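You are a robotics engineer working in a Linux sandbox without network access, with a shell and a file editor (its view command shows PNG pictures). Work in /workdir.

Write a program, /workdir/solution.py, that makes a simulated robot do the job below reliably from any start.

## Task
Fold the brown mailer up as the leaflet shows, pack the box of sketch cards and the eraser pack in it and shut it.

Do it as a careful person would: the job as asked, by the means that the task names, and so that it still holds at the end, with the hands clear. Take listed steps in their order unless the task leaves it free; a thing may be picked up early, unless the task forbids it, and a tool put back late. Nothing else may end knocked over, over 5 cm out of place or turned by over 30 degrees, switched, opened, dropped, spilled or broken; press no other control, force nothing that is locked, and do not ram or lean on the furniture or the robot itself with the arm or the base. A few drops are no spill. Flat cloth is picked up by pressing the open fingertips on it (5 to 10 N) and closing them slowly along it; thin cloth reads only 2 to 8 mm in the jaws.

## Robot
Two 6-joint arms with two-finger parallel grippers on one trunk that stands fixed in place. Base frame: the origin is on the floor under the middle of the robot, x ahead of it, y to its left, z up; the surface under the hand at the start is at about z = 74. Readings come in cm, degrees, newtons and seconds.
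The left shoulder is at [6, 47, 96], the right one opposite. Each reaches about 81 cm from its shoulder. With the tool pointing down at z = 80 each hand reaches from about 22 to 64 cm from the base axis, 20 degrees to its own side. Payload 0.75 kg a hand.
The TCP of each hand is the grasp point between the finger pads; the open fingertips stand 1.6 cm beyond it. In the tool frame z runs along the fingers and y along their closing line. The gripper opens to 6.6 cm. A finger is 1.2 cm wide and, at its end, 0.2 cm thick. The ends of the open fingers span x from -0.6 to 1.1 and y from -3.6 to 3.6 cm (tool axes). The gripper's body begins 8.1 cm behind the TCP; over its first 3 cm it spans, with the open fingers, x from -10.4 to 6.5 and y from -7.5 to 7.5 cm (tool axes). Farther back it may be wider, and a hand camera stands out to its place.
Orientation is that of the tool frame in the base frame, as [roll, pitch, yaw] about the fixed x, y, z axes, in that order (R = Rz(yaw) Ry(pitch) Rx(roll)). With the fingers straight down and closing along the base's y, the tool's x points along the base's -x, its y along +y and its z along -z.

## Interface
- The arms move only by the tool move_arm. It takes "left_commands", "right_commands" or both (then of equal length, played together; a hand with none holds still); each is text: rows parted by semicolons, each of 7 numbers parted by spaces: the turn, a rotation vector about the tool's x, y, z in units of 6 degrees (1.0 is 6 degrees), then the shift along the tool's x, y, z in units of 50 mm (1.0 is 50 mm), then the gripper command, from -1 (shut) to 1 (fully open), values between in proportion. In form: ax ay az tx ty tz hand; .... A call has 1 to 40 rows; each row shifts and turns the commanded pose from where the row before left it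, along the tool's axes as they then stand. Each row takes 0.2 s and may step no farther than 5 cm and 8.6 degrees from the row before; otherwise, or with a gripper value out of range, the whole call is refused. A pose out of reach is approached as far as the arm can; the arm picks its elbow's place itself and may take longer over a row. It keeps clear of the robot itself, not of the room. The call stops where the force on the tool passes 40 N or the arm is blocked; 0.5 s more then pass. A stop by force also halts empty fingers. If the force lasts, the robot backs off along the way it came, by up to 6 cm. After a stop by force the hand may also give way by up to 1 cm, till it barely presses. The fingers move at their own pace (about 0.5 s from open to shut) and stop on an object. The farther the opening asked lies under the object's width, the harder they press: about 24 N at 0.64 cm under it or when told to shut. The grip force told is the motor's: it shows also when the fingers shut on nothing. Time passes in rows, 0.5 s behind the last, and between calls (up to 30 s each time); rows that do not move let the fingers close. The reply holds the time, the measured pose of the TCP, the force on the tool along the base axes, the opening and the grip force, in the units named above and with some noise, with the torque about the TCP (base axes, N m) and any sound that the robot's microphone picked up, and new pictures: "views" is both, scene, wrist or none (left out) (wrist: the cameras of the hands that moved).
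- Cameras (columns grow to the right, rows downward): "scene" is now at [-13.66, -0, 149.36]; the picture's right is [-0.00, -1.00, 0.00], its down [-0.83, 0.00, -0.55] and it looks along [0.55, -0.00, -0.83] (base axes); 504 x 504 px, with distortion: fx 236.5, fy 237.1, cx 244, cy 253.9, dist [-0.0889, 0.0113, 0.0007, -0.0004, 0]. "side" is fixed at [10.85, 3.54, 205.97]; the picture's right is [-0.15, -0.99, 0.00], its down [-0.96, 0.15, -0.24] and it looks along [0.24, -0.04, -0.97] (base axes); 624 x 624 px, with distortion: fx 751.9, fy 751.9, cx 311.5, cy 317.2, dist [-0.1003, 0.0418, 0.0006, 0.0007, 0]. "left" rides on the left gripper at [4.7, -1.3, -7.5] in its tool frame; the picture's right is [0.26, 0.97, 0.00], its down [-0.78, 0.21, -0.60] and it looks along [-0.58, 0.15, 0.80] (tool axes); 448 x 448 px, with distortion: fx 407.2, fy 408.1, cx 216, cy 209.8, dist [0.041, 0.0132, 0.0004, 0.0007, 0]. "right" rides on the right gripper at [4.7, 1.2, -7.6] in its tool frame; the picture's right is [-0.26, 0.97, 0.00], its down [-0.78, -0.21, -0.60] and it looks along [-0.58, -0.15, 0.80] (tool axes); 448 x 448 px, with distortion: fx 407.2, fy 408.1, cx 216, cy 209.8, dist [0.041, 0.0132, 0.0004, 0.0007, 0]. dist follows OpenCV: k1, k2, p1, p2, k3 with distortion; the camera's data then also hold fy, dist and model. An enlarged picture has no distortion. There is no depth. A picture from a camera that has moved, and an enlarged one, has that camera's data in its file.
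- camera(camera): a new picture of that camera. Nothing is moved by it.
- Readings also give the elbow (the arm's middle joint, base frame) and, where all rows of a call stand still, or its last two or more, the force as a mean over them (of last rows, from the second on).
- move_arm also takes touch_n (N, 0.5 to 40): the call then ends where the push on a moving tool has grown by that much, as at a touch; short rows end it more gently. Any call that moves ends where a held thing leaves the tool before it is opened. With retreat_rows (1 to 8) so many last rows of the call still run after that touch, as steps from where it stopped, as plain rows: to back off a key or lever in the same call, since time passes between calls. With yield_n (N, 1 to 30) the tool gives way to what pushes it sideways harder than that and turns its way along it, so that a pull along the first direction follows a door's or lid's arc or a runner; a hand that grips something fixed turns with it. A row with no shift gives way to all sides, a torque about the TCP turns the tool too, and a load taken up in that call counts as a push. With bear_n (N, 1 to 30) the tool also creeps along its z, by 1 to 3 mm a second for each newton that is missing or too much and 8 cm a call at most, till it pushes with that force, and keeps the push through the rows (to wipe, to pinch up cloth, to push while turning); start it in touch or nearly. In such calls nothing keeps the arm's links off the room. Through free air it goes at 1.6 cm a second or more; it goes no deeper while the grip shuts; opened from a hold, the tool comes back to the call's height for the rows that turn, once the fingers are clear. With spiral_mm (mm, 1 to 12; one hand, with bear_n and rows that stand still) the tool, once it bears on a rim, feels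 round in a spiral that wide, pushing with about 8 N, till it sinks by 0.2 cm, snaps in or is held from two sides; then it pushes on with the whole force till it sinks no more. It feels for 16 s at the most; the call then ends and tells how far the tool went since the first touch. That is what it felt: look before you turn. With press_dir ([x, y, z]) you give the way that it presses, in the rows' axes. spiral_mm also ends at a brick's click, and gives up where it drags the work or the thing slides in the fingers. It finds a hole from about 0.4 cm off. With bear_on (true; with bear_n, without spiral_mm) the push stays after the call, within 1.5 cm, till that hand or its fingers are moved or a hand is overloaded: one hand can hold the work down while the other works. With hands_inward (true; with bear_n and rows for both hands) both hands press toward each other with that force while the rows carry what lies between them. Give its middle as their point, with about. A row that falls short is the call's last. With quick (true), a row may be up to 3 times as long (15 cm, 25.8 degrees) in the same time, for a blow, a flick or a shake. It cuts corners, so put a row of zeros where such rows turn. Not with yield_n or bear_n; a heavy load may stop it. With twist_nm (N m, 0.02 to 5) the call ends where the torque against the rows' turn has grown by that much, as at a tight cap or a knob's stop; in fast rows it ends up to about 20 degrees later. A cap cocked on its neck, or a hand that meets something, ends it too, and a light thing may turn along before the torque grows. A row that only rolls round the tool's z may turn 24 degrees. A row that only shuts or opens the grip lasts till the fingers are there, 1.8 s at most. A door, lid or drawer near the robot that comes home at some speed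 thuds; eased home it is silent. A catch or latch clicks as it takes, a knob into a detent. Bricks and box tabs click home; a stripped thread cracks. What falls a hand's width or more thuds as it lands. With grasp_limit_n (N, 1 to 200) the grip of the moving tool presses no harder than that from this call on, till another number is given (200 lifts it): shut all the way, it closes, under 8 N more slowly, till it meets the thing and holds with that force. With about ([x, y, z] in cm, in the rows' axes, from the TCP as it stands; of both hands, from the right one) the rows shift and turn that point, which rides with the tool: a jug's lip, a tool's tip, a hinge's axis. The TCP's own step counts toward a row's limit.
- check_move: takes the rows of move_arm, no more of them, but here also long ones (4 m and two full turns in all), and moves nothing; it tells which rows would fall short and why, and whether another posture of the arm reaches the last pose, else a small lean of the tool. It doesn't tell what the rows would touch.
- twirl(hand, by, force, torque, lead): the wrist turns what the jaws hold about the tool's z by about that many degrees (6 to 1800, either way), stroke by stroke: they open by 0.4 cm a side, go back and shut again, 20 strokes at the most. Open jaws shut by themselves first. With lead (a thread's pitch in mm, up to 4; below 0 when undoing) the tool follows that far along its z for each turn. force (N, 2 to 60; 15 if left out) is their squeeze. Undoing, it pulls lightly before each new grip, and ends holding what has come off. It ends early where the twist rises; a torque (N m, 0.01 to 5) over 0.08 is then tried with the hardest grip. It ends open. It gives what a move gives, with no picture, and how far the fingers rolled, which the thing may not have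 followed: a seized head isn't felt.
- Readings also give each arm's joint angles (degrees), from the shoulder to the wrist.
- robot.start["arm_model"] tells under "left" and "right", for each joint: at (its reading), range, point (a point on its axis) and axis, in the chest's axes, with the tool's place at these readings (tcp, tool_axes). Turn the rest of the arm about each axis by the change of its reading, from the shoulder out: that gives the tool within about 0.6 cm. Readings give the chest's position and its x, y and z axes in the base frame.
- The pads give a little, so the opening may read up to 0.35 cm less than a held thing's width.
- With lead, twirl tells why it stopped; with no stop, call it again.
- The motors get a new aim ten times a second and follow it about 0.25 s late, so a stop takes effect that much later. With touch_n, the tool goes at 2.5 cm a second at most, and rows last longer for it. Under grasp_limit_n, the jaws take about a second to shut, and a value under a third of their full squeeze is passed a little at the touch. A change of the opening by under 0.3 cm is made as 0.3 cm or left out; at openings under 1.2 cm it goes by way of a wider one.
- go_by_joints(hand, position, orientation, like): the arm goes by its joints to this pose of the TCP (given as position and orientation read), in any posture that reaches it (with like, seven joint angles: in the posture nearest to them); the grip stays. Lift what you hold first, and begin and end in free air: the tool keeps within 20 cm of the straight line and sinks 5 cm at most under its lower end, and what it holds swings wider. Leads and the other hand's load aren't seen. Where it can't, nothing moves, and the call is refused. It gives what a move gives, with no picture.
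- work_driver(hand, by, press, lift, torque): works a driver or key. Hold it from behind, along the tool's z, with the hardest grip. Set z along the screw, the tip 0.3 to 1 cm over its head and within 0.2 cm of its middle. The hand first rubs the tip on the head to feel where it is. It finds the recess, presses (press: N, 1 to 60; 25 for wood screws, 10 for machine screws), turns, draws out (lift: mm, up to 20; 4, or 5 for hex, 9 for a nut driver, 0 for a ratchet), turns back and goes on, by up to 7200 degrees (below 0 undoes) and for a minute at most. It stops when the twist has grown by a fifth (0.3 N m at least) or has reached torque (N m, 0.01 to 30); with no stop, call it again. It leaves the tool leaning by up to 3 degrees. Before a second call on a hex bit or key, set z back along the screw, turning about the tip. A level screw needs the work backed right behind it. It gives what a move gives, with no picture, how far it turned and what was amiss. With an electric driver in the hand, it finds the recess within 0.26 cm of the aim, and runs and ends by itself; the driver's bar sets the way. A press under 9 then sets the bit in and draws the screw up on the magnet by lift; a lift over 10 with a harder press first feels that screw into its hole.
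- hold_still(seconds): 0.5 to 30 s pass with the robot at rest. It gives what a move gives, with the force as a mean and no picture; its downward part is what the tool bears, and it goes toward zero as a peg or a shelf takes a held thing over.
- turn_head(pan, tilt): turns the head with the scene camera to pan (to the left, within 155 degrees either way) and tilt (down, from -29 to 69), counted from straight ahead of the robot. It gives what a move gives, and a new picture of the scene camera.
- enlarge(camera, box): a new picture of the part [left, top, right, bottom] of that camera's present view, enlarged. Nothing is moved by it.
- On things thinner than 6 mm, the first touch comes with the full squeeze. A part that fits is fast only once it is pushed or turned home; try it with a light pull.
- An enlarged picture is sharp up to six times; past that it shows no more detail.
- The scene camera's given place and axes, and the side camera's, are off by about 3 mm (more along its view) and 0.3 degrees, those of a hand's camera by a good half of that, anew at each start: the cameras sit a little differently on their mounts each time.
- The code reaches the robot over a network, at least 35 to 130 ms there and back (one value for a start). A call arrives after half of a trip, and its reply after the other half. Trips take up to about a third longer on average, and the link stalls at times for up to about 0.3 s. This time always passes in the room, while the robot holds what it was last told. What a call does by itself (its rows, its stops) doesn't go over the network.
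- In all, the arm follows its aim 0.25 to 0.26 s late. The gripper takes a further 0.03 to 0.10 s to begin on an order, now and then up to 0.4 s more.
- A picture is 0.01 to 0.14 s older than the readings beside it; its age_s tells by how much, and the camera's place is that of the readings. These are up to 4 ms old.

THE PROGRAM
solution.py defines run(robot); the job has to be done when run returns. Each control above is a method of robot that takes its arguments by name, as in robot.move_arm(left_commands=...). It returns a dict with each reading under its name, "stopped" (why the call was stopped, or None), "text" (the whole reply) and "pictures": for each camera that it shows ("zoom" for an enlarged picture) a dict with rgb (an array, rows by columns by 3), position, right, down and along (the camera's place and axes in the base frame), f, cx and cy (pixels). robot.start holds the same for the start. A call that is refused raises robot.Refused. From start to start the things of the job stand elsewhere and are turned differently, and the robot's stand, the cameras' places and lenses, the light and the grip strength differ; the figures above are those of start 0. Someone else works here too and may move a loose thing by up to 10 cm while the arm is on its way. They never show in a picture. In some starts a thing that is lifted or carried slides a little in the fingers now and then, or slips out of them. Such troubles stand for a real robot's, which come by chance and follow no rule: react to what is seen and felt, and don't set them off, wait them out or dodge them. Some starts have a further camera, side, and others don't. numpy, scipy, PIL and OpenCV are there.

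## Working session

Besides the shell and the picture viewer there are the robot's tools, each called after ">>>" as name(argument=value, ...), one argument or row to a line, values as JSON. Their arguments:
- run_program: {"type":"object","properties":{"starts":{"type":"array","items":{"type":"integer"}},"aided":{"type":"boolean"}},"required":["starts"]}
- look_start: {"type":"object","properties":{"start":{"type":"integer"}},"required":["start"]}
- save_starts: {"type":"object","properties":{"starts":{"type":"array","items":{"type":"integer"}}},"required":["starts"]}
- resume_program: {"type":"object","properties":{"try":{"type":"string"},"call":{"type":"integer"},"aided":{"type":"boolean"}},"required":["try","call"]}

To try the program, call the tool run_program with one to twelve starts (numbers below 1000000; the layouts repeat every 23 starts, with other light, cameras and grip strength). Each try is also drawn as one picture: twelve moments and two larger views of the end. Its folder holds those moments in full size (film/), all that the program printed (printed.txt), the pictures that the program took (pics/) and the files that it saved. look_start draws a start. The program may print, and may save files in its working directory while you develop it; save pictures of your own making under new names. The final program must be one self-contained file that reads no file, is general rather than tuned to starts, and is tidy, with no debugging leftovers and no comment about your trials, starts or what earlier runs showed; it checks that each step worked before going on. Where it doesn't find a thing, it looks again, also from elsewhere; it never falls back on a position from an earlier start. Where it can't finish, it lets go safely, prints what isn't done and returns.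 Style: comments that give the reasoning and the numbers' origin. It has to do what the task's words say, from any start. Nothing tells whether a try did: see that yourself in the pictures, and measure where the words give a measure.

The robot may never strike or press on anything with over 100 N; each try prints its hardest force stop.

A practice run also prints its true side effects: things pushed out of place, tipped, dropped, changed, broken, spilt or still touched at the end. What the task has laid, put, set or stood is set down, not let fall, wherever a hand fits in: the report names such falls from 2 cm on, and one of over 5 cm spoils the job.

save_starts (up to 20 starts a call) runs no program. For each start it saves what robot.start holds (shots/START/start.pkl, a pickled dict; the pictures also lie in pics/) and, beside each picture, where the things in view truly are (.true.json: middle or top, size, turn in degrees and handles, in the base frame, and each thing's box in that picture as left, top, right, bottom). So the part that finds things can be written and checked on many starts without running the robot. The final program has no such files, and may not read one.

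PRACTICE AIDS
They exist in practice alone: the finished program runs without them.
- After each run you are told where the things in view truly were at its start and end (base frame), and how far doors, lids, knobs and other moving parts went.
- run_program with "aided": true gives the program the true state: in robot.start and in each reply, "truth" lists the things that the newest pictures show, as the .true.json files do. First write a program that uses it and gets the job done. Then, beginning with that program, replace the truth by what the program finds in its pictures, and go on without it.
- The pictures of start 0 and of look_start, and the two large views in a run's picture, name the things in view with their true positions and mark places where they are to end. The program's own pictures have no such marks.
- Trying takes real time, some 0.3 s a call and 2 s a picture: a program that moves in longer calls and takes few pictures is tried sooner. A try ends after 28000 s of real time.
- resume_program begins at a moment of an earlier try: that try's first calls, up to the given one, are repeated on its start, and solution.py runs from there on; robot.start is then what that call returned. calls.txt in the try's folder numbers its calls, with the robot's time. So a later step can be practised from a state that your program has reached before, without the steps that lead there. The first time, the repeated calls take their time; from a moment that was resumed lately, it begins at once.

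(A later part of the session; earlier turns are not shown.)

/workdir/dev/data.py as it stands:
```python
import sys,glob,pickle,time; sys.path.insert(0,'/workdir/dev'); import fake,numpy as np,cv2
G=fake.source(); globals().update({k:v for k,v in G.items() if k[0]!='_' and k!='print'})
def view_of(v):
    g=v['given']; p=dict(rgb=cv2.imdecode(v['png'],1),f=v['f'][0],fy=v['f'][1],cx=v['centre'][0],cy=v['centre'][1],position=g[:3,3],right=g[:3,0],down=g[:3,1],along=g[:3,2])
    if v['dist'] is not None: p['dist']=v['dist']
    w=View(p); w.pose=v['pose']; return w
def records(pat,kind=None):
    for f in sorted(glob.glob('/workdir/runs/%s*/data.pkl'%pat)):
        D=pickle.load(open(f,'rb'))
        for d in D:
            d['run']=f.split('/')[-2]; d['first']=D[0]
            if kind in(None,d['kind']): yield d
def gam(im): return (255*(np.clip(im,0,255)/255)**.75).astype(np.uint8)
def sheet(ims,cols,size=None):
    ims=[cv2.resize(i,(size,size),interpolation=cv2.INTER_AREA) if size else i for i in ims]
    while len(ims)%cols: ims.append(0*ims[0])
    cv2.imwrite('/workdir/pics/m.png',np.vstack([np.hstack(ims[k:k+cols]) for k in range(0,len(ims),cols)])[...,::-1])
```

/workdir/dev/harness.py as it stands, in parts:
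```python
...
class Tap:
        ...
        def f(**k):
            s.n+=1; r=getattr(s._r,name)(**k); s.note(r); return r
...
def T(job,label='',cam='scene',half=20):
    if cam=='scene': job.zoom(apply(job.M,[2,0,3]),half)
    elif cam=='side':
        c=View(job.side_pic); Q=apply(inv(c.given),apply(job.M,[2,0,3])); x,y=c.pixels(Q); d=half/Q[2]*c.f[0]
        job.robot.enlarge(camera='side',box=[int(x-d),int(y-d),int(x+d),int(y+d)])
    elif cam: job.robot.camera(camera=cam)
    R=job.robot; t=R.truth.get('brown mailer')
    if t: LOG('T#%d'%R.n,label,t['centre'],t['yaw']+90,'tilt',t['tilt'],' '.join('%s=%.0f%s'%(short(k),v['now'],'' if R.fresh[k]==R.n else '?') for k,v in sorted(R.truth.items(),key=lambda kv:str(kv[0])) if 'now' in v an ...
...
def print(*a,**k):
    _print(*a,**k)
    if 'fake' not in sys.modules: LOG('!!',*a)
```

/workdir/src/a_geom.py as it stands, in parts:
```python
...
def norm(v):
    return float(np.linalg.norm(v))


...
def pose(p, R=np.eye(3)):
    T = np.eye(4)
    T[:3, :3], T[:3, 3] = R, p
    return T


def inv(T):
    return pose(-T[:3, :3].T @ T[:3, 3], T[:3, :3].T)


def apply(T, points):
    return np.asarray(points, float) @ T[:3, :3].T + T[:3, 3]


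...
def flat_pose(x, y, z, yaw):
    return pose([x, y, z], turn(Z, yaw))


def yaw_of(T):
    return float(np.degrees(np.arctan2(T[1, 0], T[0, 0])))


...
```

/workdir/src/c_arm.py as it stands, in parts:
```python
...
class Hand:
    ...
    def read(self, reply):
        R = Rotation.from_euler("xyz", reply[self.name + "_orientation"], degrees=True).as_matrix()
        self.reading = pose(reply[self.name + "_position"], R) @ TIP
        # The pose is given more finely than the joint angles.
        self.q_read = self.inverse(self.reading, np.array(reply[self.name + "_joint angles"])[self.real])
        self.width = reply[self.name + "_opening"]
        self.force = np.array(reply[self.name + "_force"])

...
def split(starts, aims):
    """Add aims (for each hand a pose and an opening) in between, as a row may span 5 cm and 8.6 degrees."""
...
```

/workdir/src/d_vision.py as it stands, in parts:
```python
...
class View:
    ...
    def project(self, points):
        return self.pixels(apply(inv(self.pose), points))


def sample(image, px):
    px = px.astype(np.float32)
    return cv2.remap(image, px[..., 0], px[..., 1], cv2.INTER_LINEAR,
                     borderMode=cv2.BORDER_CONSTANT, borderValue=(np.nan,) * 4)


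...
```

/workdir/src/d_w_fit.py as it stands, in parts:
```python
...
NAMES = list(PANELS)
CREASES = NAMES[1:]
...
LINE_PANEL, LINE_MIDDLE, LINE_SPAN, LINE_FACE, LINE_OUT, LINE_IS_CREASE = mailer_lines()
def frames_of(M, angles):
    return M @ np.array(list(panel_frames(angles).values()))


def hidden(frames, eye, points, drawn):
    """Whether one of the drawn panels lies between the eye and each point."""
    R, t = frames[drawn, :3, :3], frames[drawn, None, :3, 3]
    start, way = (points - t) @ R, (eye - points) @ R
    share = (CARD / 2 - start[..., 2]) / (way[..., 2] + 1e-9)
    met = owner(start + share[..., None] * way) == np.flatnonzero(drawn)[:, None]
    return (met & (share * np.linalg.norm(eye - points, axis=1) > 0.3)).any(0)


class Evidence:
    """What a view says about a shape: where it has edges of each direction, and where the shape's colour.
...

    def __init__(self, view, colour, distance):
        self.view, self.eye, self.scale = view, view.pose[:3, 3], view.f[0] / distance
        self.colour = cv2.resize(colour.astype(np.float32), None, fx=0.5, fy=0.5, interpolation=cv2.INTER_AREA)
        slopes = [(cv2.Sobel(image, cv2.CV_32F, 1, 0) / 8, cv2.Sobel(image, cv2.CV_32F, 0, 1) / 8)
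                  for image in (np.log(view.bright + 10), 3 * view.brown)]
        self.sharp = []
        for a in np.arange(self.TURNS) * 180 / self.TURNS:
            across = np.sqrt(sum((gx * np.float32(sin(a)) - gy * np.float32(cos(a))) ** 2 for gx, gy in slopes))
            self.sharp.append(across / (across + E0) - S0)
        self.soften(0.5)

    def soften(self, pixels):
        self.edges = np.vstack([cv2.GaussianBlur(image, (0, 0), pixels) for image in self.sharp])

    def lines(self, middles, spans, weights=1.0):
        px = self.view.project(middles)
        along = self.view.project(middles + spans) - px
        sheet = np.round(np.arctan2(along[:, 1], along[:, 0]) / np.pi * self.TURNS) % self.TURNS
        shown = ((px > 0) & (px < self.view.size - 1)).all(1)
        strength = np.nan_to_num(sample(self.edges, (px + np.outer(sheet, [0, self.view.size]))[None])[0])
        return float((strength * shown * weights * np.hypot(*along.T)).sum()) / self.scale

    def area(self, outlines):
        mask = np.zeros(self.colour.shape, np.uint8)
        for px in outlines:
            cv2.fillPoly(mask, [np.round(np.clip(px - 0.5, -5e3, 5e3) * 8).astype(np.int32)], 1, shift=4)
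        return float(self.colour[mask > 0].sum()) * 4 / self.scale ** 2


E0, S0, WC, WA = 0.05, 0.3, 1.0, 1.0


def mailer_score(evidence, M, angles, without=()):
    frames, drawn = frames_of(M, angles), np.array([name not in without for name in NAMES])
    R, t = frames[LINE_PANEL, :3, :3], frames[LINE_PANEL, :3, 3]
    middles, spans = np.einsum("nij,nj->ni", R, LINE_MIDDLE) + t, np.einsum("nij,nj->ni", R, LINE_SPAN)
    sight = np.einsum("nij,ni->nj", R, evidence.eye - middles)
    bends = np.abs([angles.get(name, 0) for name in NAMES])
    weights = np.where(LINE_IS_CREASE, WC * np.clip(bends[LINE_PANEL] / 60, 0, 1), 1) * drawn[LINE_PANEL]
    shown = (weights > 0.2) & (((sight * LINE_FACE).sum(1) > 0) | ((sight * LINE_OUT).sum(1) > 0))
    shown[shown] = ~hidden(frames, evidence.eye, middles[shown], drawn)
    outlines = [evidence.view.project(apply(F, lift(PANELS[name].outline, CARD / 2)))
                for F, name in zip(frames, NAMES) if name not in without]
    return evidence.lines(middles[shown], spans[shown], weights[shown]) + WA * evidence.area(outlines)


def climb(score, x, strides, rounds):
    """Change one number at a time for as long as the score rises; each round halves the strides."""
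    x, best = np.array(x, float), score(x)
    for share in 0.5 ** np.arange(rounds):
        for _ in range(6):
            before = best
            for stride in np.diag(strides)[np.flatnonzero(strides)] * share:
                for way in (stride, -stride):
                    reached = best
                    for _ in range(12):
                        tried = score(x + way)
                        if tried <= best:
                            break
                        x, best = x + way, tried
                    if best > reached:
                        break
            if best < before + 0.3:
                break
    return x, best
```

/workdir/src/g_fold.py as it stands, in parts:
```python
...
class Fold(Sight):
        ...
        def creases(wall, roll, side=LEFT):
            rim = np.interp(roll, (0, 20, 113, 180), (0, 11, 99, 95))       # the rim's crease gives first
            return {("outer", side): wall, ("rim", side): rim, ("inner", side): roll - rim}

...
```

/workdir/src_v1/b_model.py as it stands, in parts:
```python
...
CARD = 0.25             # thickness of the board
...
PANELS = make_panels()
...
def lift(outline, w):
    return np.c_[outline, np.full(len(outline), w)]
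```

View /workdir/pics/m.png

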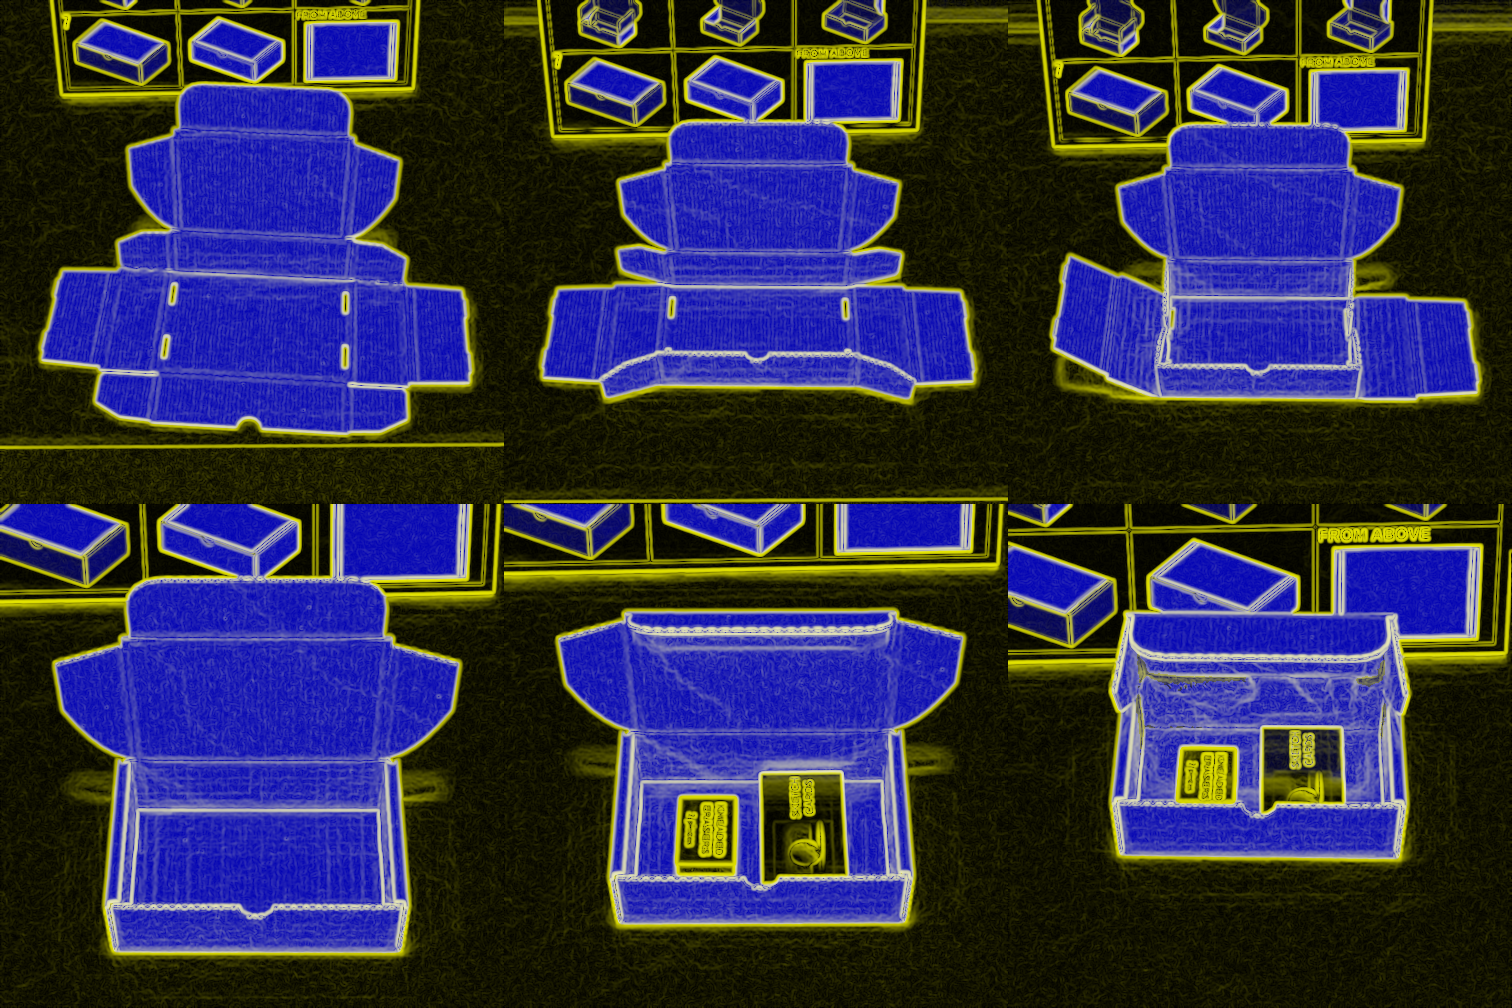

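```bash
cd /workdir; cat >> src/d_w_fit.py <<'EOF'


def moved(M, x):
    return M @ flat_pose(x[0], x[1], 0, x[2])


def fit_pose(evidence, M, angles):
    evidence.soften(2.5)
    x, _ = climb(lambda x: mailer_score(evidence, moved(M, x), angles), np.zeros(3), [1, 1, 3], 3)
    return moved(M, x)


def descends(name, ancestor):
    return name is not None and (name == ancestor or descends(PANELS[name].parent, ancestor))


def fit_mailer(evidence, M, expected, creases):
    """The mailer's pose and angles, and their score. The creases named may have any angle, the others changed little."""
    def score(M, angles, without=()):
        doubt = sum(DOUBT[name in creases] * min(abs(angles[name] - expected[name]), 25) for name in CREASES)
        return mailer_score(evidence, M, angles, without) - doubt

    def scan(M, angles):
        """Try each crease over its whole range, from the floor outward, and go on with the best few."""
        kept, order = [angles], [name for name in CREASES if name in creases]
        for k, name in enumerate(order):
            later = [other for other in CREASES if any(descends(other, n) for n in order[k + 1:])]
            peaks = []
            for state in kept:
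                states = [{**state, name: a} for a in range(-40 if "ear" in name[0] else 0, 111, 5)]
                scores = np.array([score(M, state, later) for state in states])
                tops = (scores >= np.r_[scores[1:], -np.inf]) & (scores > np.r_[-np.inf, scores[:-1]])
                peaks += [(scores[i], states[i]) for i in np.flatnonzero(tops)]
            kept = [state for _, state in sorted(peaks, key=lambda peak: -peak[0])[:3]]
        return max(kept + [angles], key=partial(score, M))

    angles = expected
    for _ in range(3):
        M = fit_pose(evidence, M, angles)
        angles, before = scan(M, angles), angles
        if max(abs(angles[name] - before[name]) for name in CREASES) < 12:
            break
    for blur, strides in ((1.5, [0.2, 0.2, 0.6] + [3] * len(CREASES)), (0.6, [0.06, 0.06, 0.2] + [1] * len(CREASES))):
        evidence.soften(blur)
        x, best = climb(lambda x: score(moved(M, x), dict(zip(CREASES, x[3:]))),
                        [0, 0, 0] + [angles[name] for name in CREASES], strides, 2)
        M, angles = moved(M, x), dict(zip(CREASES, x[3:]))
    return M, angles, best


DOUBT = (0.25, 0.06)
EOF
cat > dev/vt.py <<'EOF'
exec(open('/workdir/dev/data.py').read())
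def sh(n): return n if isinstance(n,str) else ''.join(w[0] for w in n[0].split()).upper()+{'outer':'u','rim':'m','inner':'n','wing':'g'}.get(n[0],'')+'LR'[n[1]<0].lower()
def levels(d):
    v=view_of(d['first']['views'][0]); M=d['first']['M']
    c=sample(v.brown,v.project(apply(M,[[u,w,0] for u in range(-4,20,2) for w in range(-6,7,2)]))[None])
    lo=sample(v.brown,v.project(np.array([[x,y,74.] for x in range(26,58,2) for y in range(-45,30,3)]))[None])
    return float(np.nanpercentile(lo,30)),float(np.nanmedian(c))
def colour(v,lv):
    lo,hi=lv; return np.clip((v.brown-lo-.6*(hi-lo))/(hi-lo)*5,-1,1)*(v.bright>22)
def overlay(v,M,angles,col=(255,255,0),im=None):
    im=gam(v.rgb).copy() if im is None else im; fr=frames_of(M,angles); R,t=fr[LINE_PANEL,:3,:3],fr[LINE_PANEL,:3,3]; m=np.einsum('nij,nj->ni',R,LINE_MIDDLE)+t
    h=hidden(fr,v.pose[:3,3],m,np.ones(len(NAMES),bool))
    for p in v.project(m[~h]): cv2.circle(im,tuple(np.round(p*4).astype(int)),3,col,-1,cv2.LINE_AA,2)
    return im
def report(k,d,M,a,extra='',lim=3.5):
    dm=inv(d['M'])@M
    print(k,d['run'][4:],d['n'],'%5.2f %5.2f %4.1f'%(*dm[:2,3],yaw_of(dm)),extra,' '.join('%s %.0f/%.0f'%(sh(n),a[n],d['angles'][n]) for n in a if abs(a[n]-d['angles'][n])>lim),flush=True)
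EOF
cat > /tmp/t2.py <<'EOF'
exec(open('/workdir/dev/vt.py').read())
R=[d for d in records('05','look')]
for k,d in enumerate(R):
    if not d['creases'] and k%3 or 66<k<72: continue
    v=view_of(d['views'][1]); t=time.time(); E=Evidence(v,colour(v,levels(d)),norm(d['M'][:3,3]-v.pose[:3,3]))
    M,a,s=fit_mailer(E,d['M0'],d['angles0'],d['creases']); report(k,d,M,a,'t%.1f'%(time.time()-t))
EOF
python3 /tmp/t2.py
```

```text
0 start0 32 -0.00  0.00  0.1 t0.5 
3 start0 81  0.09 -0.00  0.3 t0.8 tuck 4/-0 BEr 7/3
5 start0 101 -0.06 -0.01  0.0 t0.9 
6 start0 109 -0.06  0.03  0.4 t0.5 
7 start0 134 -0.03  0.02  0.1 t0.8 
8 start0 148 -0.09  0.06  0.1 t0.9 
9 start0 168 -0.08  0.06  0.1 t1.0 
10 start0 181  0.03  0.04 -0.1 t0.9 
11 start0 200 -0.05 -0.01  0.3 t0.8 
12 start0 215  0.04  0.01  0.2 t0.9 
13 start0 235 -0.12  0.01  0.2 t0.9 Inl 108/100 BEl 95/90
14 start0 248  0.00  0.03  0.2 t0.8 Rml 84/80
15 start0 265 -0.17  0.05  0.3 t0.8 tuck 4/0 BEl 97/90 Rmr 84/80 Inr 105/99 FEr 95/90
18 start0 301 -0.10  0.06  0.4 t0.7 Rml 84/80 BEl 95/90
21 start0 335 -0.10  0.06  0.4 t0.7 Rml 84/80 BEl 95/90
24 start1 32  0.00  0.00  0.0 t0.4 
27 start1 82 -0.05 -0.06  0.2 t0.9 
28 start1 95 -0.08 -0.04  0.1 t0.9 tuck -5/-0
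30 start1 128 -0.02 -0.08  0.6 t0.8 tuck -6/-0
31 start1 142 -0.01 -0.09  0.0 t0.9 tuck -4/-0
32 start1 162 -0.14 -0.02  0.0 t0.8 
33 start1 182 -0.01 -0.05 -0.3 t0.8 
34 start1 197 -0.03 -0.09  0.2 t0.9 
35 start1 217 -0.14 -0.12 -0.0 t0.9 Rml 86/80 Inl 105/99 BEl 96/90
36 start1 230 -0.10 -0.07  0.3 t1.0 BEl 96/90 Rmr -2/1 Inr 8/1
37 start1 250 -0.20 -0.06 -0.5 t1.0 BEl 94/90 Rmr 84/80 Inr 94/99 FEr 95/90 BEr 97/90
39 start1 274 -0.10 -0.04 -0.3 t0.6 BEl 96/90
42 start1 310 -0.10 -0.04 -0.2 t0.6 BEl 96/90
45 start3 32 -0.00 -0.00  0.1 t0.5 
48 start3 63  0.00 -0.00 -0.2 t0.6 
49 start3 87 -0.03 -0.03  0.0 t0.9 
50 start3 99 -0.09  0.01  0.1 t1.0 
51 start3 107 -0.03 -0.03  0.1 t0.5 tuck -4/0
52 start3 131 -0.10  0.01  0.0 t1.3 front 58/74 FEr -3/3
53 start3 144 -0.03 -0.01 -0.1 t1.1 tuck -4/0
54 start3 163 -0.15  0.03 -0.2 t1.1 
55 start3 175 -0.03 -0.04 -0.1 t1.0 tuck -5/0
56 start3 195 -0.07 -0.02  0.0 t0.8 
57 start3 208 -0.01 -0.04  0.0 t0.8 Rml -5/1 Inl 10/1
58 start3 225 -0.09 -0.01  0.1 t0.9 Rml 90/80 FEl 96/90 BEl 98/90
59 start3 239 -0.11 -0.03  0.2 t0.9 BEl 96/90 Rmr -2/1 Inr 8/1
60 start3 257 -0.19 -0.02 -0.1 t0.9 Rmr 86/80 BEr 97/90
63 start3 300 -0.25 -0.04 -0.1 t0.9 tuck 62/56 BEl 98/90
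64 start3 314 -0.23 -0.02  0.3 t1.0 lid 30/0 tuck 40/46 BEl 96/90 BEr 96/90
65 start3 329 -0.11 -0.09 -0.5 t1.4 lid 10/28 tuck 81/52 Rml 79/87 Inl 99/92 FEl 96/90 BEl 96/90 Wgl 90/77 Inr 99/92 BEr 96/90 Wgr -9/77
66 start3 340 -0.18 -0.08  0.2 t1.5 lid 10/30 tuck 88/58 BEl 96/90 Wgl 92/79 FEr 96/90 BEr 96/90 Wgr -10/79
72 start4 32  0.00  0.00 -0.0 t0.4 
75 start4 67  0.00  0.03 -0.1 t0.5 
78 start4 100  0.00  0.03 -0.1 t0.5 
81 start5 56 -0.03  0.03  0.1 t0.6 
82 start5 80 -0.05  0.04  0.1 t0.8 
84 start5 100 -0.07  0.07  0.1 t0.9 
86 start5 131  0.00  0.10  0.2 t1.0 
87 start5 144  0.04  0.05 -0.1 t1.2 
88 start5 162 -0.03  0.07 -0.2 t0.7 
89 start5 182 -0.04  0.06  0.1 t0.8 
90 start5 195 -0.01  0.09 -0.1 t0.7 Rml -5/1 Inl 10/1
91 start5 212 -0.14  0.09  0.2 t1.1 Rml 85/80 Inl 110/100 FEl 96/90 BEl 97/90
92 start5 225 -0.04  0.12 -0.2 t0.8 BEl 85/90
93 start5 242 -0.20  0.11  0.2 t0.9 BEl 97/90 Rmr 84/79 Inr 95/100 FEr 95/90 BEr 96/90
96 start5 278 -0.10  0.10  0.3 t0.5 
99 start5 314 -0.10  0.10  0.3 t0.5 
```

```bash
cd /workdir; cat > /tmp/t3.py <<'EOF'
exec(open('/workdir/dev/vt.py').read())
R=[d for d in records('05','look')]
def big(k,box,sc=3):
    d=R[k]; v=view_of(d['views'][1]); im=cv2.resize(gam(v.rgb),None,fx=sc,fy=sc,interpolation=cv2.INTER_CUBIC)
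    fr=frames_of(d['M'],d['angles']); Rr,t=fr[LINE_PANEL,:3,:3],fr[LINE_PANEL,:3,3]; m=np.einsum('nij,nj->ni',Rr,LINE_MIDDLE)+t
    sight=np.einsum("nij,ni->nj",Rr,v.pose[:3,3]-m); sh=((sight*LINE_FACE).sum(1)>0)|((sight*LINE_OUT).sum(1)>0)
    h=hidden(fr,v.pose[:3,3],m,np.ones(len(NAMES),bool))|~sh
    for p,c in zip(v.project(m[~h]),LINE_IS_CREASE[~h]): cv2.circle(im,tuple(np.round(((p+.5)*sc-.5)*4).astype(int)),6,(255,0,0) if c else (255,255,0),-1,cv2.LINE_AA,2)
    return im[box[1]*sc:box[3]*sc,box[0]*sc:box[2]*sc]
sheet([big(60,(40,60,290,460)),big(65,(90,60,340,460))],2)
EOF
python3 /tmp/t3.py
```

```text
(no output)
```

View /workdir/pics/m.png

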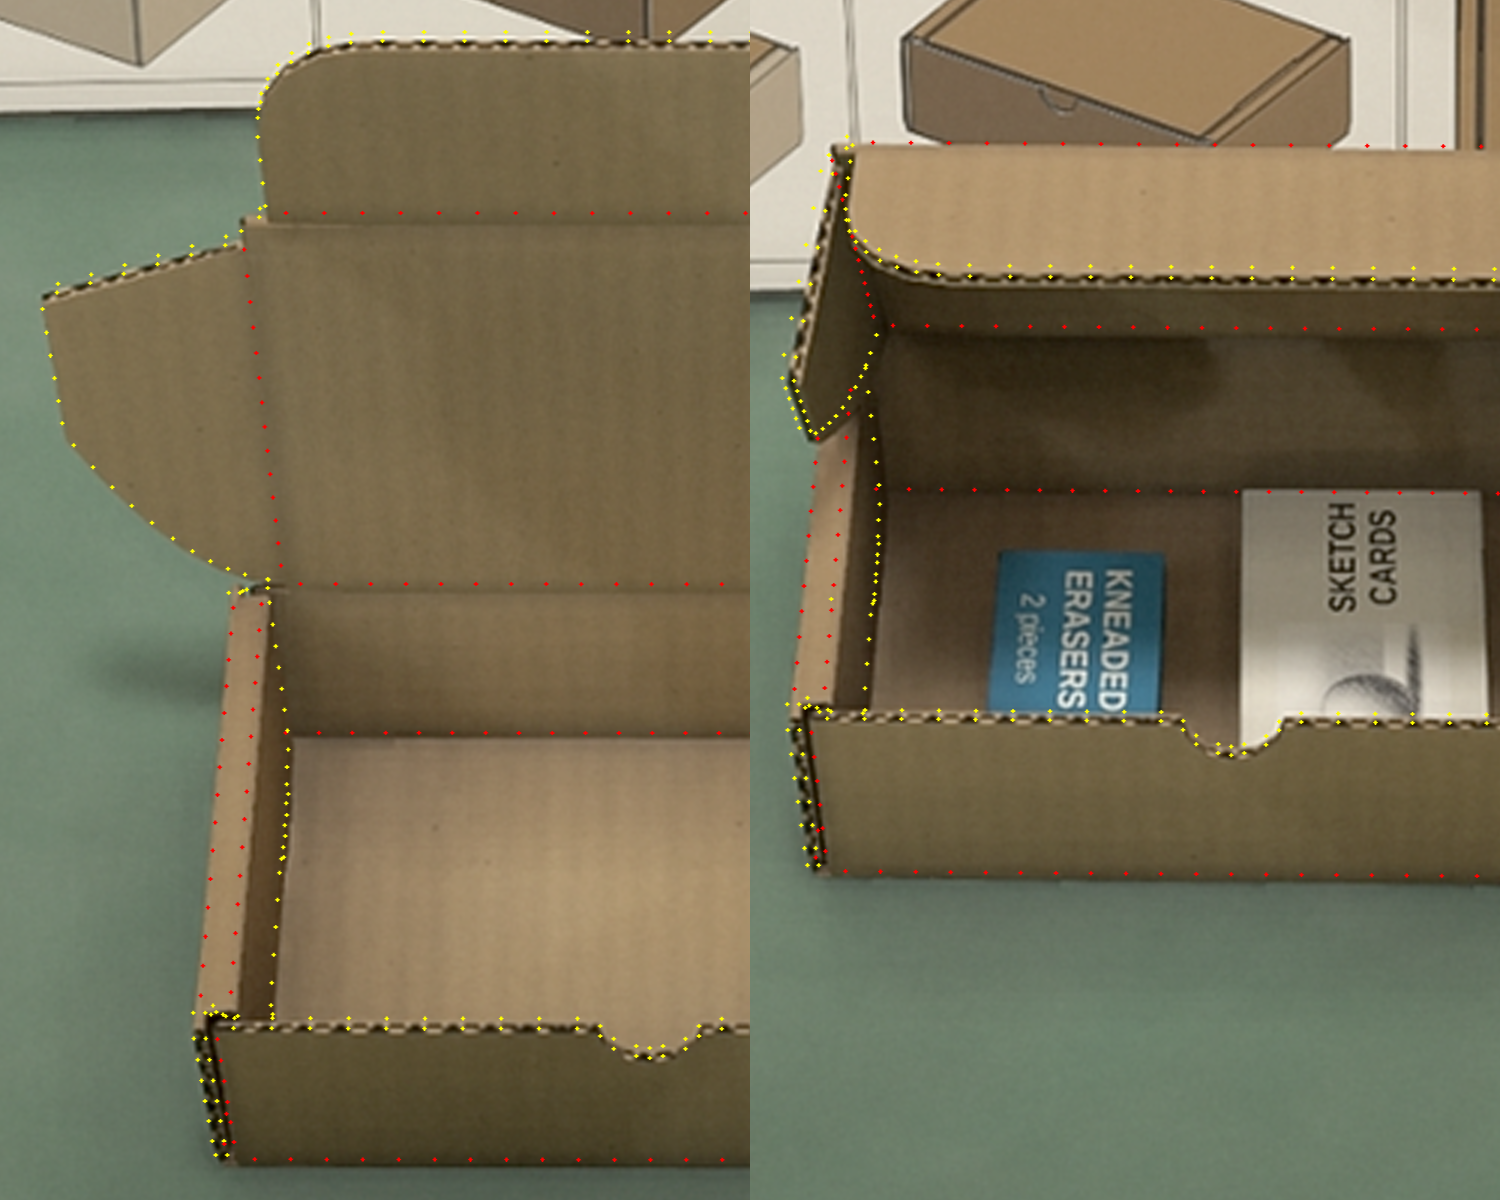

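```bash
cd /workdir; python3 - <<'EOF'
s=open('src/d_w_fit.py').read()
a=s.index("    def soften(self, pixels):"); b=s.index("E0, S0, WC, WA")
s=s[:a]+'''    def soften(self, pixels):
        self.edges = np.array([cv2.GaussianBlur(image, (0, 0), pixels).ravel() for image in self.sharp])

    def fixed(self, points, scale=1.0):
        """Pixels in the form that OpenCV draws with: sixteenths, as whole numbers."""
        return np.round(np.clip((self.view.project(points) + 0.5) * scale - 0.5, -5e3, 5e3) * 16).astype(np.int32)

    def lines(self, ends):
        """The lines are drawn into one image, so that an edge counts once however many of them lie on it."""
        px = self.fixed(ends)
        turns = np.round(np.arctan2(*(px[:, 1] - px[:, 0]).T[::-1]) / np.pi * self.TURNS) % self.TURNS
        drawn = np.zeros((self.view.size,) * 2, np.uint8)
        for k in np.unique(turns):
            cv2.polylines(drawn, px[turns == k], False, int(k) + 1, THICK, shift=4)
        at = np.flatnonzero(drawn > 0)
        return float(self.edges[drawn.ravel()[at] - 1, at].sum()) / self.scale / WIDTH

    def area(self, outlines):
        drawn = np.zeros(self.colour.shape, np.uint8)
        for outline in outlines:
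            cv2.fillPoly(drawn, [self.fixed(outline, 0.5)], 1, shift=4)
        return float(self.colour[drawn > 0].sum()) * 4 / self.scale ** 2


THICK, WIDTH = 2, 2.0
'''+s[b:]
a=s.index("def mailer_score"); b=s.index("def climb")
s=s[:a]+'''def mailer_score(evidence, M, angles):
    frames = frames_of(M, angles)
    R, t = frames[LINE_PANEL, :3, :3], frames[LINE_PANEL, :3, 3]
    middles, spans = np.einsum("nij,nj->ni", R, LINE_MIDDLE) + t, np.einsum("nij,nj->ni", R, LINE_SPAN)
    sight = np.einsum("nij,ni->nj", R, evidence.eye - middles)
    bent = np.abs([angles.get(name, 0) for name in NAMES]) > 25
    shown = (bent[LINE_PANEL] | ~LINE_IS_CREASE) & (((sight * LINE_FACE).sum(1) > 0) | ((sight * LINE_OUT).sum(1) > 0))
    shown[shown] = ~hidden(frames, evidence.eye, middles[shown])
    outlines = [apply(F, lift(panel.outline, CARD / 2)) for F, panel in zip(frames, PANELS.values())]
    return evidence.lines(np.stack([middles - spans / 2, middles + spans / 2], 1)[shown]) + WA * evidence.area(outlines)


'''+s[b:]
s=s.replace('''def hidden(frames, eye, points, drawn):
    """Whether one of the drawn panels lies between the eye and each point."""
    R, t = frames[drawn, :3, :3], frames[drawn, None, :3, 3]''','''def hidden(frames, eye, points):
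    """Whether a panel lies between the eye and each point."""
    R, t = frames[:, :3, :3], frames[:, None, :3, 3]''').replace("np.flatnonzero(drawn)[:, None]","np.arange(len(frames))[:, None]")
a=s.index("def descends"); b=s.index("DOUBT = (")
s=s[:a]+'''def fit_mailer(evidence, M, expected, creases):
    """The mailer's pose and angles, and their score. The creases named may have any angle, the others changed little."""
    def score(M, angles):
        doubt = sum(DOUBT[name in creases] * min(abs(angles[name] - expected[name]), 25) for name in CREASES)
        return mailer_score(evidence, M, angles) - doubt

    def variants(angles, name, stride):
        """The narrow rim shows too little; it is taken to bend as much as the inner wall."""
        names = [name, ("rim", name[1])] if name[0] == "inner" else [name]
        return [{**angles, **dict.fromkeys(names, a)} for a in range(-32 if "ear" in name[0] else 0, 106, stride)]

    def refine(M, angles, names, stride, rounds):
        x, best = climb(lambda x: score(moved(M, x), {**angles, **dict(zip(names, x[3:]))}),
                        [0, 0, 0] + [angles[name] for name in names],
                        stride * np.array([0.07, 0.07, 0.2] + [1] * len(names)), rounds)
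        return moved(M, x), {**angles, **dict(zip(names, x[3:]))}, best

    def scan(M, angles):
        """Try the first crease over its whole range, each time with the best angles for the others."""
        states = variants(angles, creases[0], 6)
        for name in creases[1:]:
            states = [max(variants(state, name, 8), key=partial(score, M)) for state in states]
        states = sorted(states, key=partial(score, M))[-4:] + [angles]
        return max((refine(M, state, creases, 4, 2) for state in states), key=lambda fit: fit[2])[:2]

    angles = expected
    for _ in range(3):
        M, before = fit_pose(evidence, M, angles), angles
        if creases:
            M, angles = scan(M, angles)
        if max(abs(angles[name] - before[name]) for name in CREASES) < 12:
            break
    for blur, stride in ((1.5, 3), (0.6, 1)):
        evidence.soften(blur)
        M, angles, best = refine(M, angles, [name for name in CREASES if name[0] != "rim"], stride, 2)
    return M, angles, best


'''+s[b:]
open('src/d_w_fit.py','w').write(s)
EOF
sed -i 's/,np.ones(len(NAMES),bool))/)/' dev/vt.py
cat > /tmp/t2.py <<'EOF'
exec(open('/workdir/dev/vt.py').read())
R=[d for d in records('05','look')]
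for a in sys.argv[1:]: exec(a,G)
E_=[]
for k,d in enumerate(R):
    if not d['creases'] or 66<k<72: continue
    v=view_of(d['views'][1]); t=time.time(); E=Evidence(v,colour(v,levels(d)),norm(d['M'][:3,3]-v.pose[:3,3]))
    M,a,s=fit_mailer(E,d['M0'],d['angles0'],[c for c in d['creases'] if c[0]!='rim']); report(k,d,M,a,'t%.1f'%(time.time()-t),4.5)
EOF
python3 /tmp/t2.py
```

```text
3 start0 81  0.12 -0.00 -0.1 t2.7 
5 start0 101 -0.03  0.02  0.0 t2.5 
7 start0 134 -0.04  0.02  0.1 t2.6 
8 start0 148 -0.10  0.05  0.1 t2.4 
9 start0 168 -0.08  0.03  0.1 t3.3 
10 start0 181 -0.02  0.04 -0.0 t2.2 
11 start0 200 -0.12  0.01  0.3 t1.9 
12 start0 215 -0.00 -0.02  0.1 t1.8 Inl 6/1
13 start0 235 -0.11  0.00  0.2 t1.7 
14 start0 248  0.00  0.06 -0.0 t1.6 
15 start0 265 -0.17  0.05  0.2 t1.7 FEr 95/90
27 start1 82  0.01 -0.09  0.2 t2.5 
28 start1 95 -0.08 -0.07  0.1 t2.3 
30 start1 128  0.01 -0.07  0.0 t2.4 
31 start1 142 -0.01 -0.06  0.0 t2.4 
32 start1 162 -0.17 -0.02  0.0 t1.8 
33 start1 182  0.03 -0.05 -0.2 t1.9 
34 start1 197 -0.00 -0.09  0.2 t1.6 Inl 6/1
35 start1 217 -0.14 -0.12 -0.0 t1.5 
36 start1 230 -0.11 -0.08  0.1 t1.7 
37 start1 250 -0.23 -0.07 -0.2 t1.7 Inr 94/99 BEr 100/90
49 start3 87 -0.03 -0.03  0.0 t2.3 
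50 start3 99 -0.08  0.01 -0.0 t2.4 
52 start3 131 -0.08  0.01  0.1 t2.3 
53 start3 144 -0.03  0.02 -0.3 t2.2 
54 start3 163 -0.18 -0.00 -0.0 t3.0 
55 start3 175 -0.07 -0.04 -0.1 t1.8 
56 start3 195 -0.11  0.01 -0.2 t2.0 
57 start3 208 -0.06 -0.04  0.2 t1.8 
58 start3 225 -0.10 -0.06  0.5 t1.7 FEl 95/90
59 start3 239 -0.14 -0.03  0.3 t1.6 BEl 96/90
60 start3 257 -0.22 -0.01  0.0 t1.6 BEl 96/90 FEr 95/90 BEr 95/90
63 start3 300 -0.28 -0.01 -0.2 t2.7 BEl 96/90 BEr 95/90
64 start3 314 -0.25 -0.02  0.1 t4.9 lid 28/0 tuck 60/46 BEl 96/90 BEr 96/90
65 start3 329 -0.08 -0.08 -0.2 t4.6 lid 6/28 tuck 96/52 Rml 80/87 Inl 99/92 BEl 96/90 Wgl 92/77 Rmr 80/87 Inr 99/92 BEr 96/90 Wgr -9/77
66 start3 340 -0.15 -0.11 -0.2 t4.9 lid 6/30 tuck 106/58 BEl 96/90 Wgl 92/79 BEr 96/90 Wgr -3/79
82 start5 80 -0.05  0.04  0.4 t2.4 
84 start5 100  0.01  0.07  0.1 t2.2 
86 start5 131 -0.01  0.10  0.2 t4.0 front 54/75
87 start5 144  0.02  0.05 -0.1 t2.5 
88 start5 162 -0.05  0.03  0.0 t1.8 
89 start5 182 -0.04  0.06  0.1 t1.7 
90 start5 195 -0.04  0.06  0.1 t1.7 
91 start5 212 -0.14  0.02  0.3 t1.5 FEl 95/90
92 start5 225 -0.08  0.04  0.2 t1.6 BEl 96/90
93 start5 242 -0.20  0.07  0.1 t1.6 BEl 96/90 Rmr 84/79 FEr 95/90
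```

```bash
cd /workdir; cat > /tmp/t3.py <<'EOF'
exec(open('/workdir/dev/vt.py').read())
R=[d for d in records('05','look')]
d=R[86]; v=view_of(d['views'][1]); E=Evidence(v,colour(v,levels(d)),norm(d['M'][:3,3]-v.pose[:3,3]))
M,a,s=fit_mailer(E,d['M0'],d['angles0'],d['creases'])
print({sh(n):round(a[n]) for n in d['creases']},{sh(n):round(d['angles'][n]) for n in d['creases']})
for b in (2.5,1.5,.6):
    E.soften(b)
    for wa in (0,1):
        G['WA']=wa; print(b,wa,mailer_score(E,M,a),mailer_score(E,M,{**a,**{n:d['angles'][n] for n in d['creases']}}))
e=np.max(E.sharp,0)+.3
ims=[overlay(v,M,a),overlay(v,d['M'],d['angles']),gam(v.rgb),np.dstack([e*255]*3).astype(np.uint8)]
sheet([cv2.resize(i[300:450],None,fx=2,fy=2,interpolation=cv2.INTER_CUBIC) for i in ims],1)
EOF
python3 /tmp/t3.py
```

```text
{'front': 54, 'FEl': -1, 'FEr': 2} {'front': 75, 'FEl': 0, 'FEr': 3}
2.5 0 105.8484355806834 104.60894972175765
2.5 1 842.9111376976759 844.9498757717331
1.5 0 130.11918242211595 135.0174361663814
1.5 1 867.1818845391085 875.3583622163569
0.6 0 148.82212463659724 158.84865409559396
0.6 1 885.8848267535898 899.1895801455694
```

View /workdir/pics/m.png

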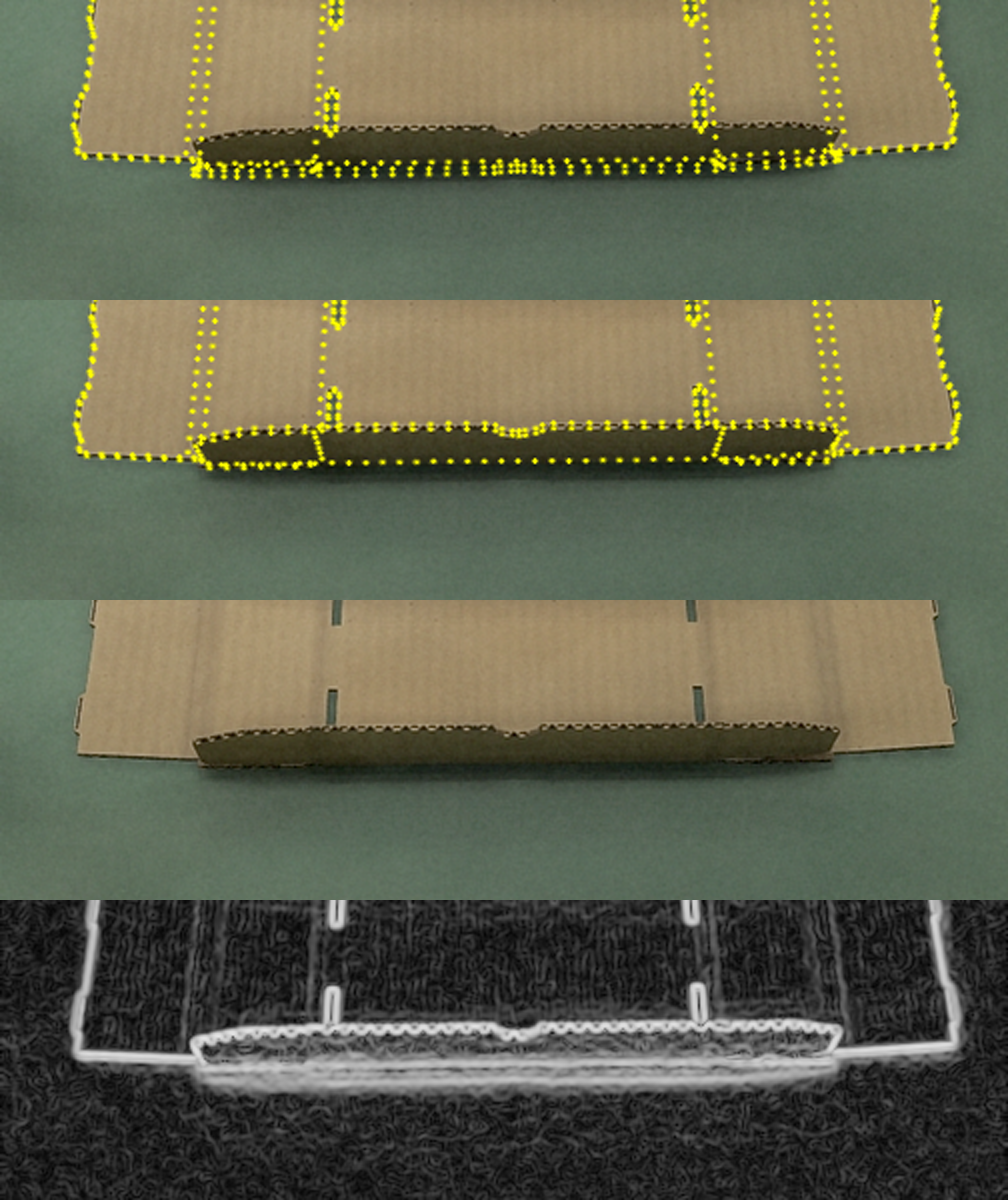

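```bash
cd /workdir; python3 - <<'EOF'
s=open('src/d_w_fit.py').read()
s=s.replace('''            self.sharp.append(across / (across + E0) - S0)
''','''            across = np.maximum(0, across - INH * cv2.GaussianBlur(across, (0, 0), 4))      # not the slopes of soft shadows
            self.sharp.append((across / (across + E0) - S0) * known)
''').replace("def __init__(self, view, colour, distance):","def __init__(self, view, colour, distance, known=True):").replace("cv2.resize(colour.astype(np.float32), None","cv2.resize((colour * known).astype(np.float32), None")
s=s.replace("E0, S0, WC, WA = 0.05, 0.3, 1.0, 1.0","E0, S0, WA, INH, SB = 0.04, 0.2, 0.7, 0.8, 1.5")
s=s.replace('''        states = variants(angles, creases[0], 6)
''','''        evidence.soften(SB)
        states = variants(angles, creases[0], 5)
''')
open('src/d_w_fit.py','w').write(s)
s=open('dev/vt.py').read()
s+='''
_CL={}
def known_of(d,v):
    if d['run'] not in _CL:
        b=view_of(d['first']['views'][0]); m=(colour(b,levels(d))>0).astype(np.uint8); own=np.zeros_like(m)
        for p in PANELS.values(): cv2.fillPoly(own,[np.round(b.project(apply(d['first']['M'],lift(p.outline,0)))).astype(np.int32)],1)
        m=cv2.dilate(m&~cv2.dilate(own,np.ones((7,7))),np.ones((5,5))); _CL[d['run']]=b,m
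    b,m=_CL[d['run']]; K=lambda v:np.array([[v.f[0],0,v.centre[0]],[0,v.f[1],v.centre[1]],[0,0,1]])
    H=K(v)@v.given[:3,:3].T@b.given[:3,:3]@np.linalg.inv(K(b))
    return cv2.warpPerspective(m,H,(v.size,v.size))==0
'''
open('dev/vt.py','w').write(s)
EOF
sed -i 's/v.pose\[:3,3\]))$/v.pose[:3,3]),known_of(d,v))/' /tmp/t2.py; python3 /tmp/t2.py
```

```text
3 start0 81  0.09  0.01 -0.1 t2.7 
5 start0 101 -0.03  0.02  0.0 t2.7 
7 start0 134 -0.04  0.02  0.1 t2.8 
8 start0 148 -0.10  0.02  0.3 t2.8 
9 start0 168 -0.04  0.03  0.0 t3.5 
10 start0 181 -0.02  0.04  0.1 t2.0 
11 start0 200 -0.12  0.05  0.0 t2.0 
12 start0 215 -0.04 -0.02  0.3 t1.7 
13 start0 235 -0.11  0.00  0.2 t1.9 
14 start0 248 -0.03  0.06  0.3 t1.7 
15 start0 265 -0.14  0.02  0.3 t1.6 Inr 94/99 FEr 95/90
27 start1 82 -0.06 -0.06  0.2 t2.4 
28 start1 95 -0.08 -0.07  0.2 t2.5 
30 start1 128 -0.16 -0.07  0.3 t2.8 
31 start1 142 -0.08 -0.09  0.0 t2.7 
32 start1 162 -0.17 -0.02  0.1 t2.0 
33 start1 182 -0.08 -0.05 -0.2 t2.3 
34 start1 197 -0.00 -0.09  0.2 t2.0 
35 start1 217 -0.14 -0.12 -0.1 t1.8 
36 start1 230 -0.14 -0.11  0.4 t1.9 
37 start1 250 -0.13 -0.10 -0.2 t2.1 Inr 94/99 BEr 98/90
49 start3 87 -0.03 -0.03  0.0 t2.7 
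50 start3 99 -0.05  0.01 -0.1 t2.7 
52 start3 131 -0.12  0.01  0.1 t2.7 
53 start3 144 -0.10  0.02 -0.3 t2.8 
54 start3 163 -0.11 -0.00 -0.0 t3.7 
55 start3 175 -0.10 -0.04  0.0 t2.2 
56 start3 195 -0.08  0.01  0.0 t2.3 
57 start3 208 -0.06 -0.00 -0.1 t1.9 
58 start3 225 -0.13  0.01 -0.0 t1.7 Inl 94/99
59 start3 239 -0.14 -0.03  0.0 t2.1 
60 start3 257 -0.19 -0.08  0.0 t2.0 Inr 94/99 BEr 95/90
63 start3 300 -0.25 -0.08 -0.2 t3.3 
64 start3 314 -0.32  0.01  0.2 t3.6 lid 28/0
65 start3 329 -0.18 -0.05 -0.4 t6.0 tuck 46/52 Rml 80/87 Inl 98/92 Rmr 80/87 Inr 99/92
66 start3 340 -0.22 -0.04  0.4 t3.0 
82 start5 80 -0.05  0.07  0.1 t2.8 
84 start5 100  0.01  0.07  0.1 t2.7 
86 start5 131 -0.08  0.07  0.2 t2.8 
87 start5 144 -0.09  0.05 -0.1 t3.0 
88 start5 162 -0.08  0.07 -0.1 t2.2 
89 start5 182 -0.08  0.06  0.1 t2.2 
90 start5 195 -0.04  0.06  0.0 t2.0 
91 start5 212 -0.14  0.02  0.4 t1.8 Inl 95/100
92 start5 225 -0.08  0.04  0.1 t1.8 
93 start5 242 -0.20  0.07  0.1 t1.8 Rmr 84/79 Inr 94/100 FEr 95/90
```

```bash
cd /workdir; cat > /tmp/t4.py <<'EOF'
exec(open('/workdir/dev/vt.py').read())
R=[d for d in records('05','find')]
ims=[]
for k,d in enumerate(R):
    t=d['truth'][{1:'eraser pack',-1:'box of sketch cards'}[d['side']]]
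    print(k,d['run'][4:],d['n'],d['side'],d['A'][:3,3],'%.0f'%yaw_of(d['A']),t['tilt'],end=' ; ' if k%2==0 else '\n')
first={}
for d in R: first.setdefault(d['run'],d)
sheet([gam(view_of(d['views'][0]).rgb) for d in first.values()],3)
EOF
python3 /tmp/t4.py
```

```text
0 start0 23 -1 [ 51.54 -25.64  74.  ] 31 0 ; 1 start0 34 -1 [ 50.11 -43.23  74.  ] -25 0
2 start0 36 1 [53.76 14.34 74.  ] -160 0 ; 3 start0 47 1 [26.54 25.35 74.  ] 80 0
4 start0 267 -1 [ 50.11 -43.23  74.  ] -25 0 ; 5 start0 279 -1 [40.88 -7.86 74.3 ] -1 0
6 start0 281 1 [26.54 25.35 74.  ] 80 0 ; 7 start0 292 1 [26.54 25.45 74.  ] 81 0
8 start0 303 1 [26.34 25.56 74.  ] 80 0 ; 9 start0 314 1 [26.44 25.35 74.  ] 80 0
10 start0 325 1 [26.55 25.65 74.  ] 81 0 ; 11 start0 337 1 [22.91 20.58 74.  ] 83 0
12 start0 348 1 [26.34 25.56 74.  ] 80 0 ; 13 start0 359 1 [26.84 25.25 74.  ] 80 0
14 start1 23 -1 [ 54.89 -29.85  74.  ] 164 0 ; 15 start1 34 -1 [ 49.75 -43.68  74.  ] 154 0
16 start1 36 1 [55.74  5.25 74.  ] -156 0 ; 17 start1 48 1 [28.25 27.33 74.  ] 80 0
18 start1 252 -1 [ 49.75 -43.68  74.  ] 154 0 ; 19 start1 264 -1 [ 49.65 -43.98  74.  ] 153 90
20 start1 276 -1 [ 49.45 -44.18  74.  ] 153 90 ; 21 start1 288 -1 [ 49.35 -44.48  74.  ] 153 90
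22 start1 300 -1 [ 49.25 -44.58  74.  ] 153 90 ; 23 start1 312 -1 [ 49.05 -45.08  74.  ] 153 90
24 start1 324 -1 [ 48.86 -45.58  74.  ] 152 90 ; 25 start1 336 -1 [ 48.76 -45.78  74.  ] 152 90
26 start3 23 -1 [ 35.19 -29.04  74.  ] -79 0 ; 27 start3 34 -1 [ 49.96 -37.91  74.  ] -25 0
28 start3 36 1 [53.83 23.72 74.  ] -133 0 ; 29 start3 47 1 [27.35 32.9  74.  ] -100 0
30 start3 259 -1 [ 49.96 -37.91  74.  ] -25 0 ; 31 start3 271 -1 [40.66 -2.39 74.3 ] 0 0
32 start3 273 1 [27.35 32.9  74.  ] -100 0 ; 33 start3 286 1 [40.4   4.11 74.3 ] 179 0
34 start4 23 -1 [ 50.59 -33.99  74.  ] 161 0 ; 35 start4 34 -1 [ 49.67 -43.5   74.  ] 155 0
36 start4 36 1 [63.48 12.52 74.  ] 115 0 ; 37 start4 47 1 [63.48 12.52 74.  ] 115 0
38 start4 58 1 [63.48 12.52 74.  ] 115 0 ; 39 start4 69 1 [63.48 12.52 74.  ] 115 0
40 start4 80 1 [63.48 12.52 74.  ] 115 0 ; 41 start4 91 1 [63.48 12.52 74.  ] 115 0
42 start4 102 1 [63.48 12.52 74.  ] 115 0 ; 43 start5 23 -1 [ 52.27 -27.23  74.  ] 132 0
44 start5 34 -1 [ 49.68 -38.03  74.  ] 155 0 ; 45 start5 36 1 [61.01 29.68 74.  ] 168 0
46 start5 47 1 [26.81 33.05 74.  ] 80 0 ; 47 start5 244 -1 [ 49.68 -38.03  74.  ] 155 0
48 start5 256 -1 [ 49.48 -38.43  74.  ] 154 90 ; 49 start5 268 -1 [ 49.18 -38.93  74.  ] 153 90
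50 start5 280 -1 [ 49.08 -39.13  74.  ] 153 90 ; 51 start5 292 -1 [ 48.98 -39.63  74.  ] 152 90
52 start5 304 -1 [ 48.78 -39.83  74.  ] 151 90 ; 53 start5 316 -1 [ 48.68 -40.13  74.  ] 150 90
54 start5 328 -1 [ 48.48 -40.43  74.  ] 149 90 ; 55 start5 23 -1 [ 52.28 -27.21  74.  ] 132 0
56 start5 34 -1 [ 49.79 -38.12  74.  ] 155 0 ; 57 start5 36 -1 [ 49.79 -38.12  74.  ] 155 0
58 start5 49 -1 [ 49.59 -38.42  74.  ] 154 0 ; 
```

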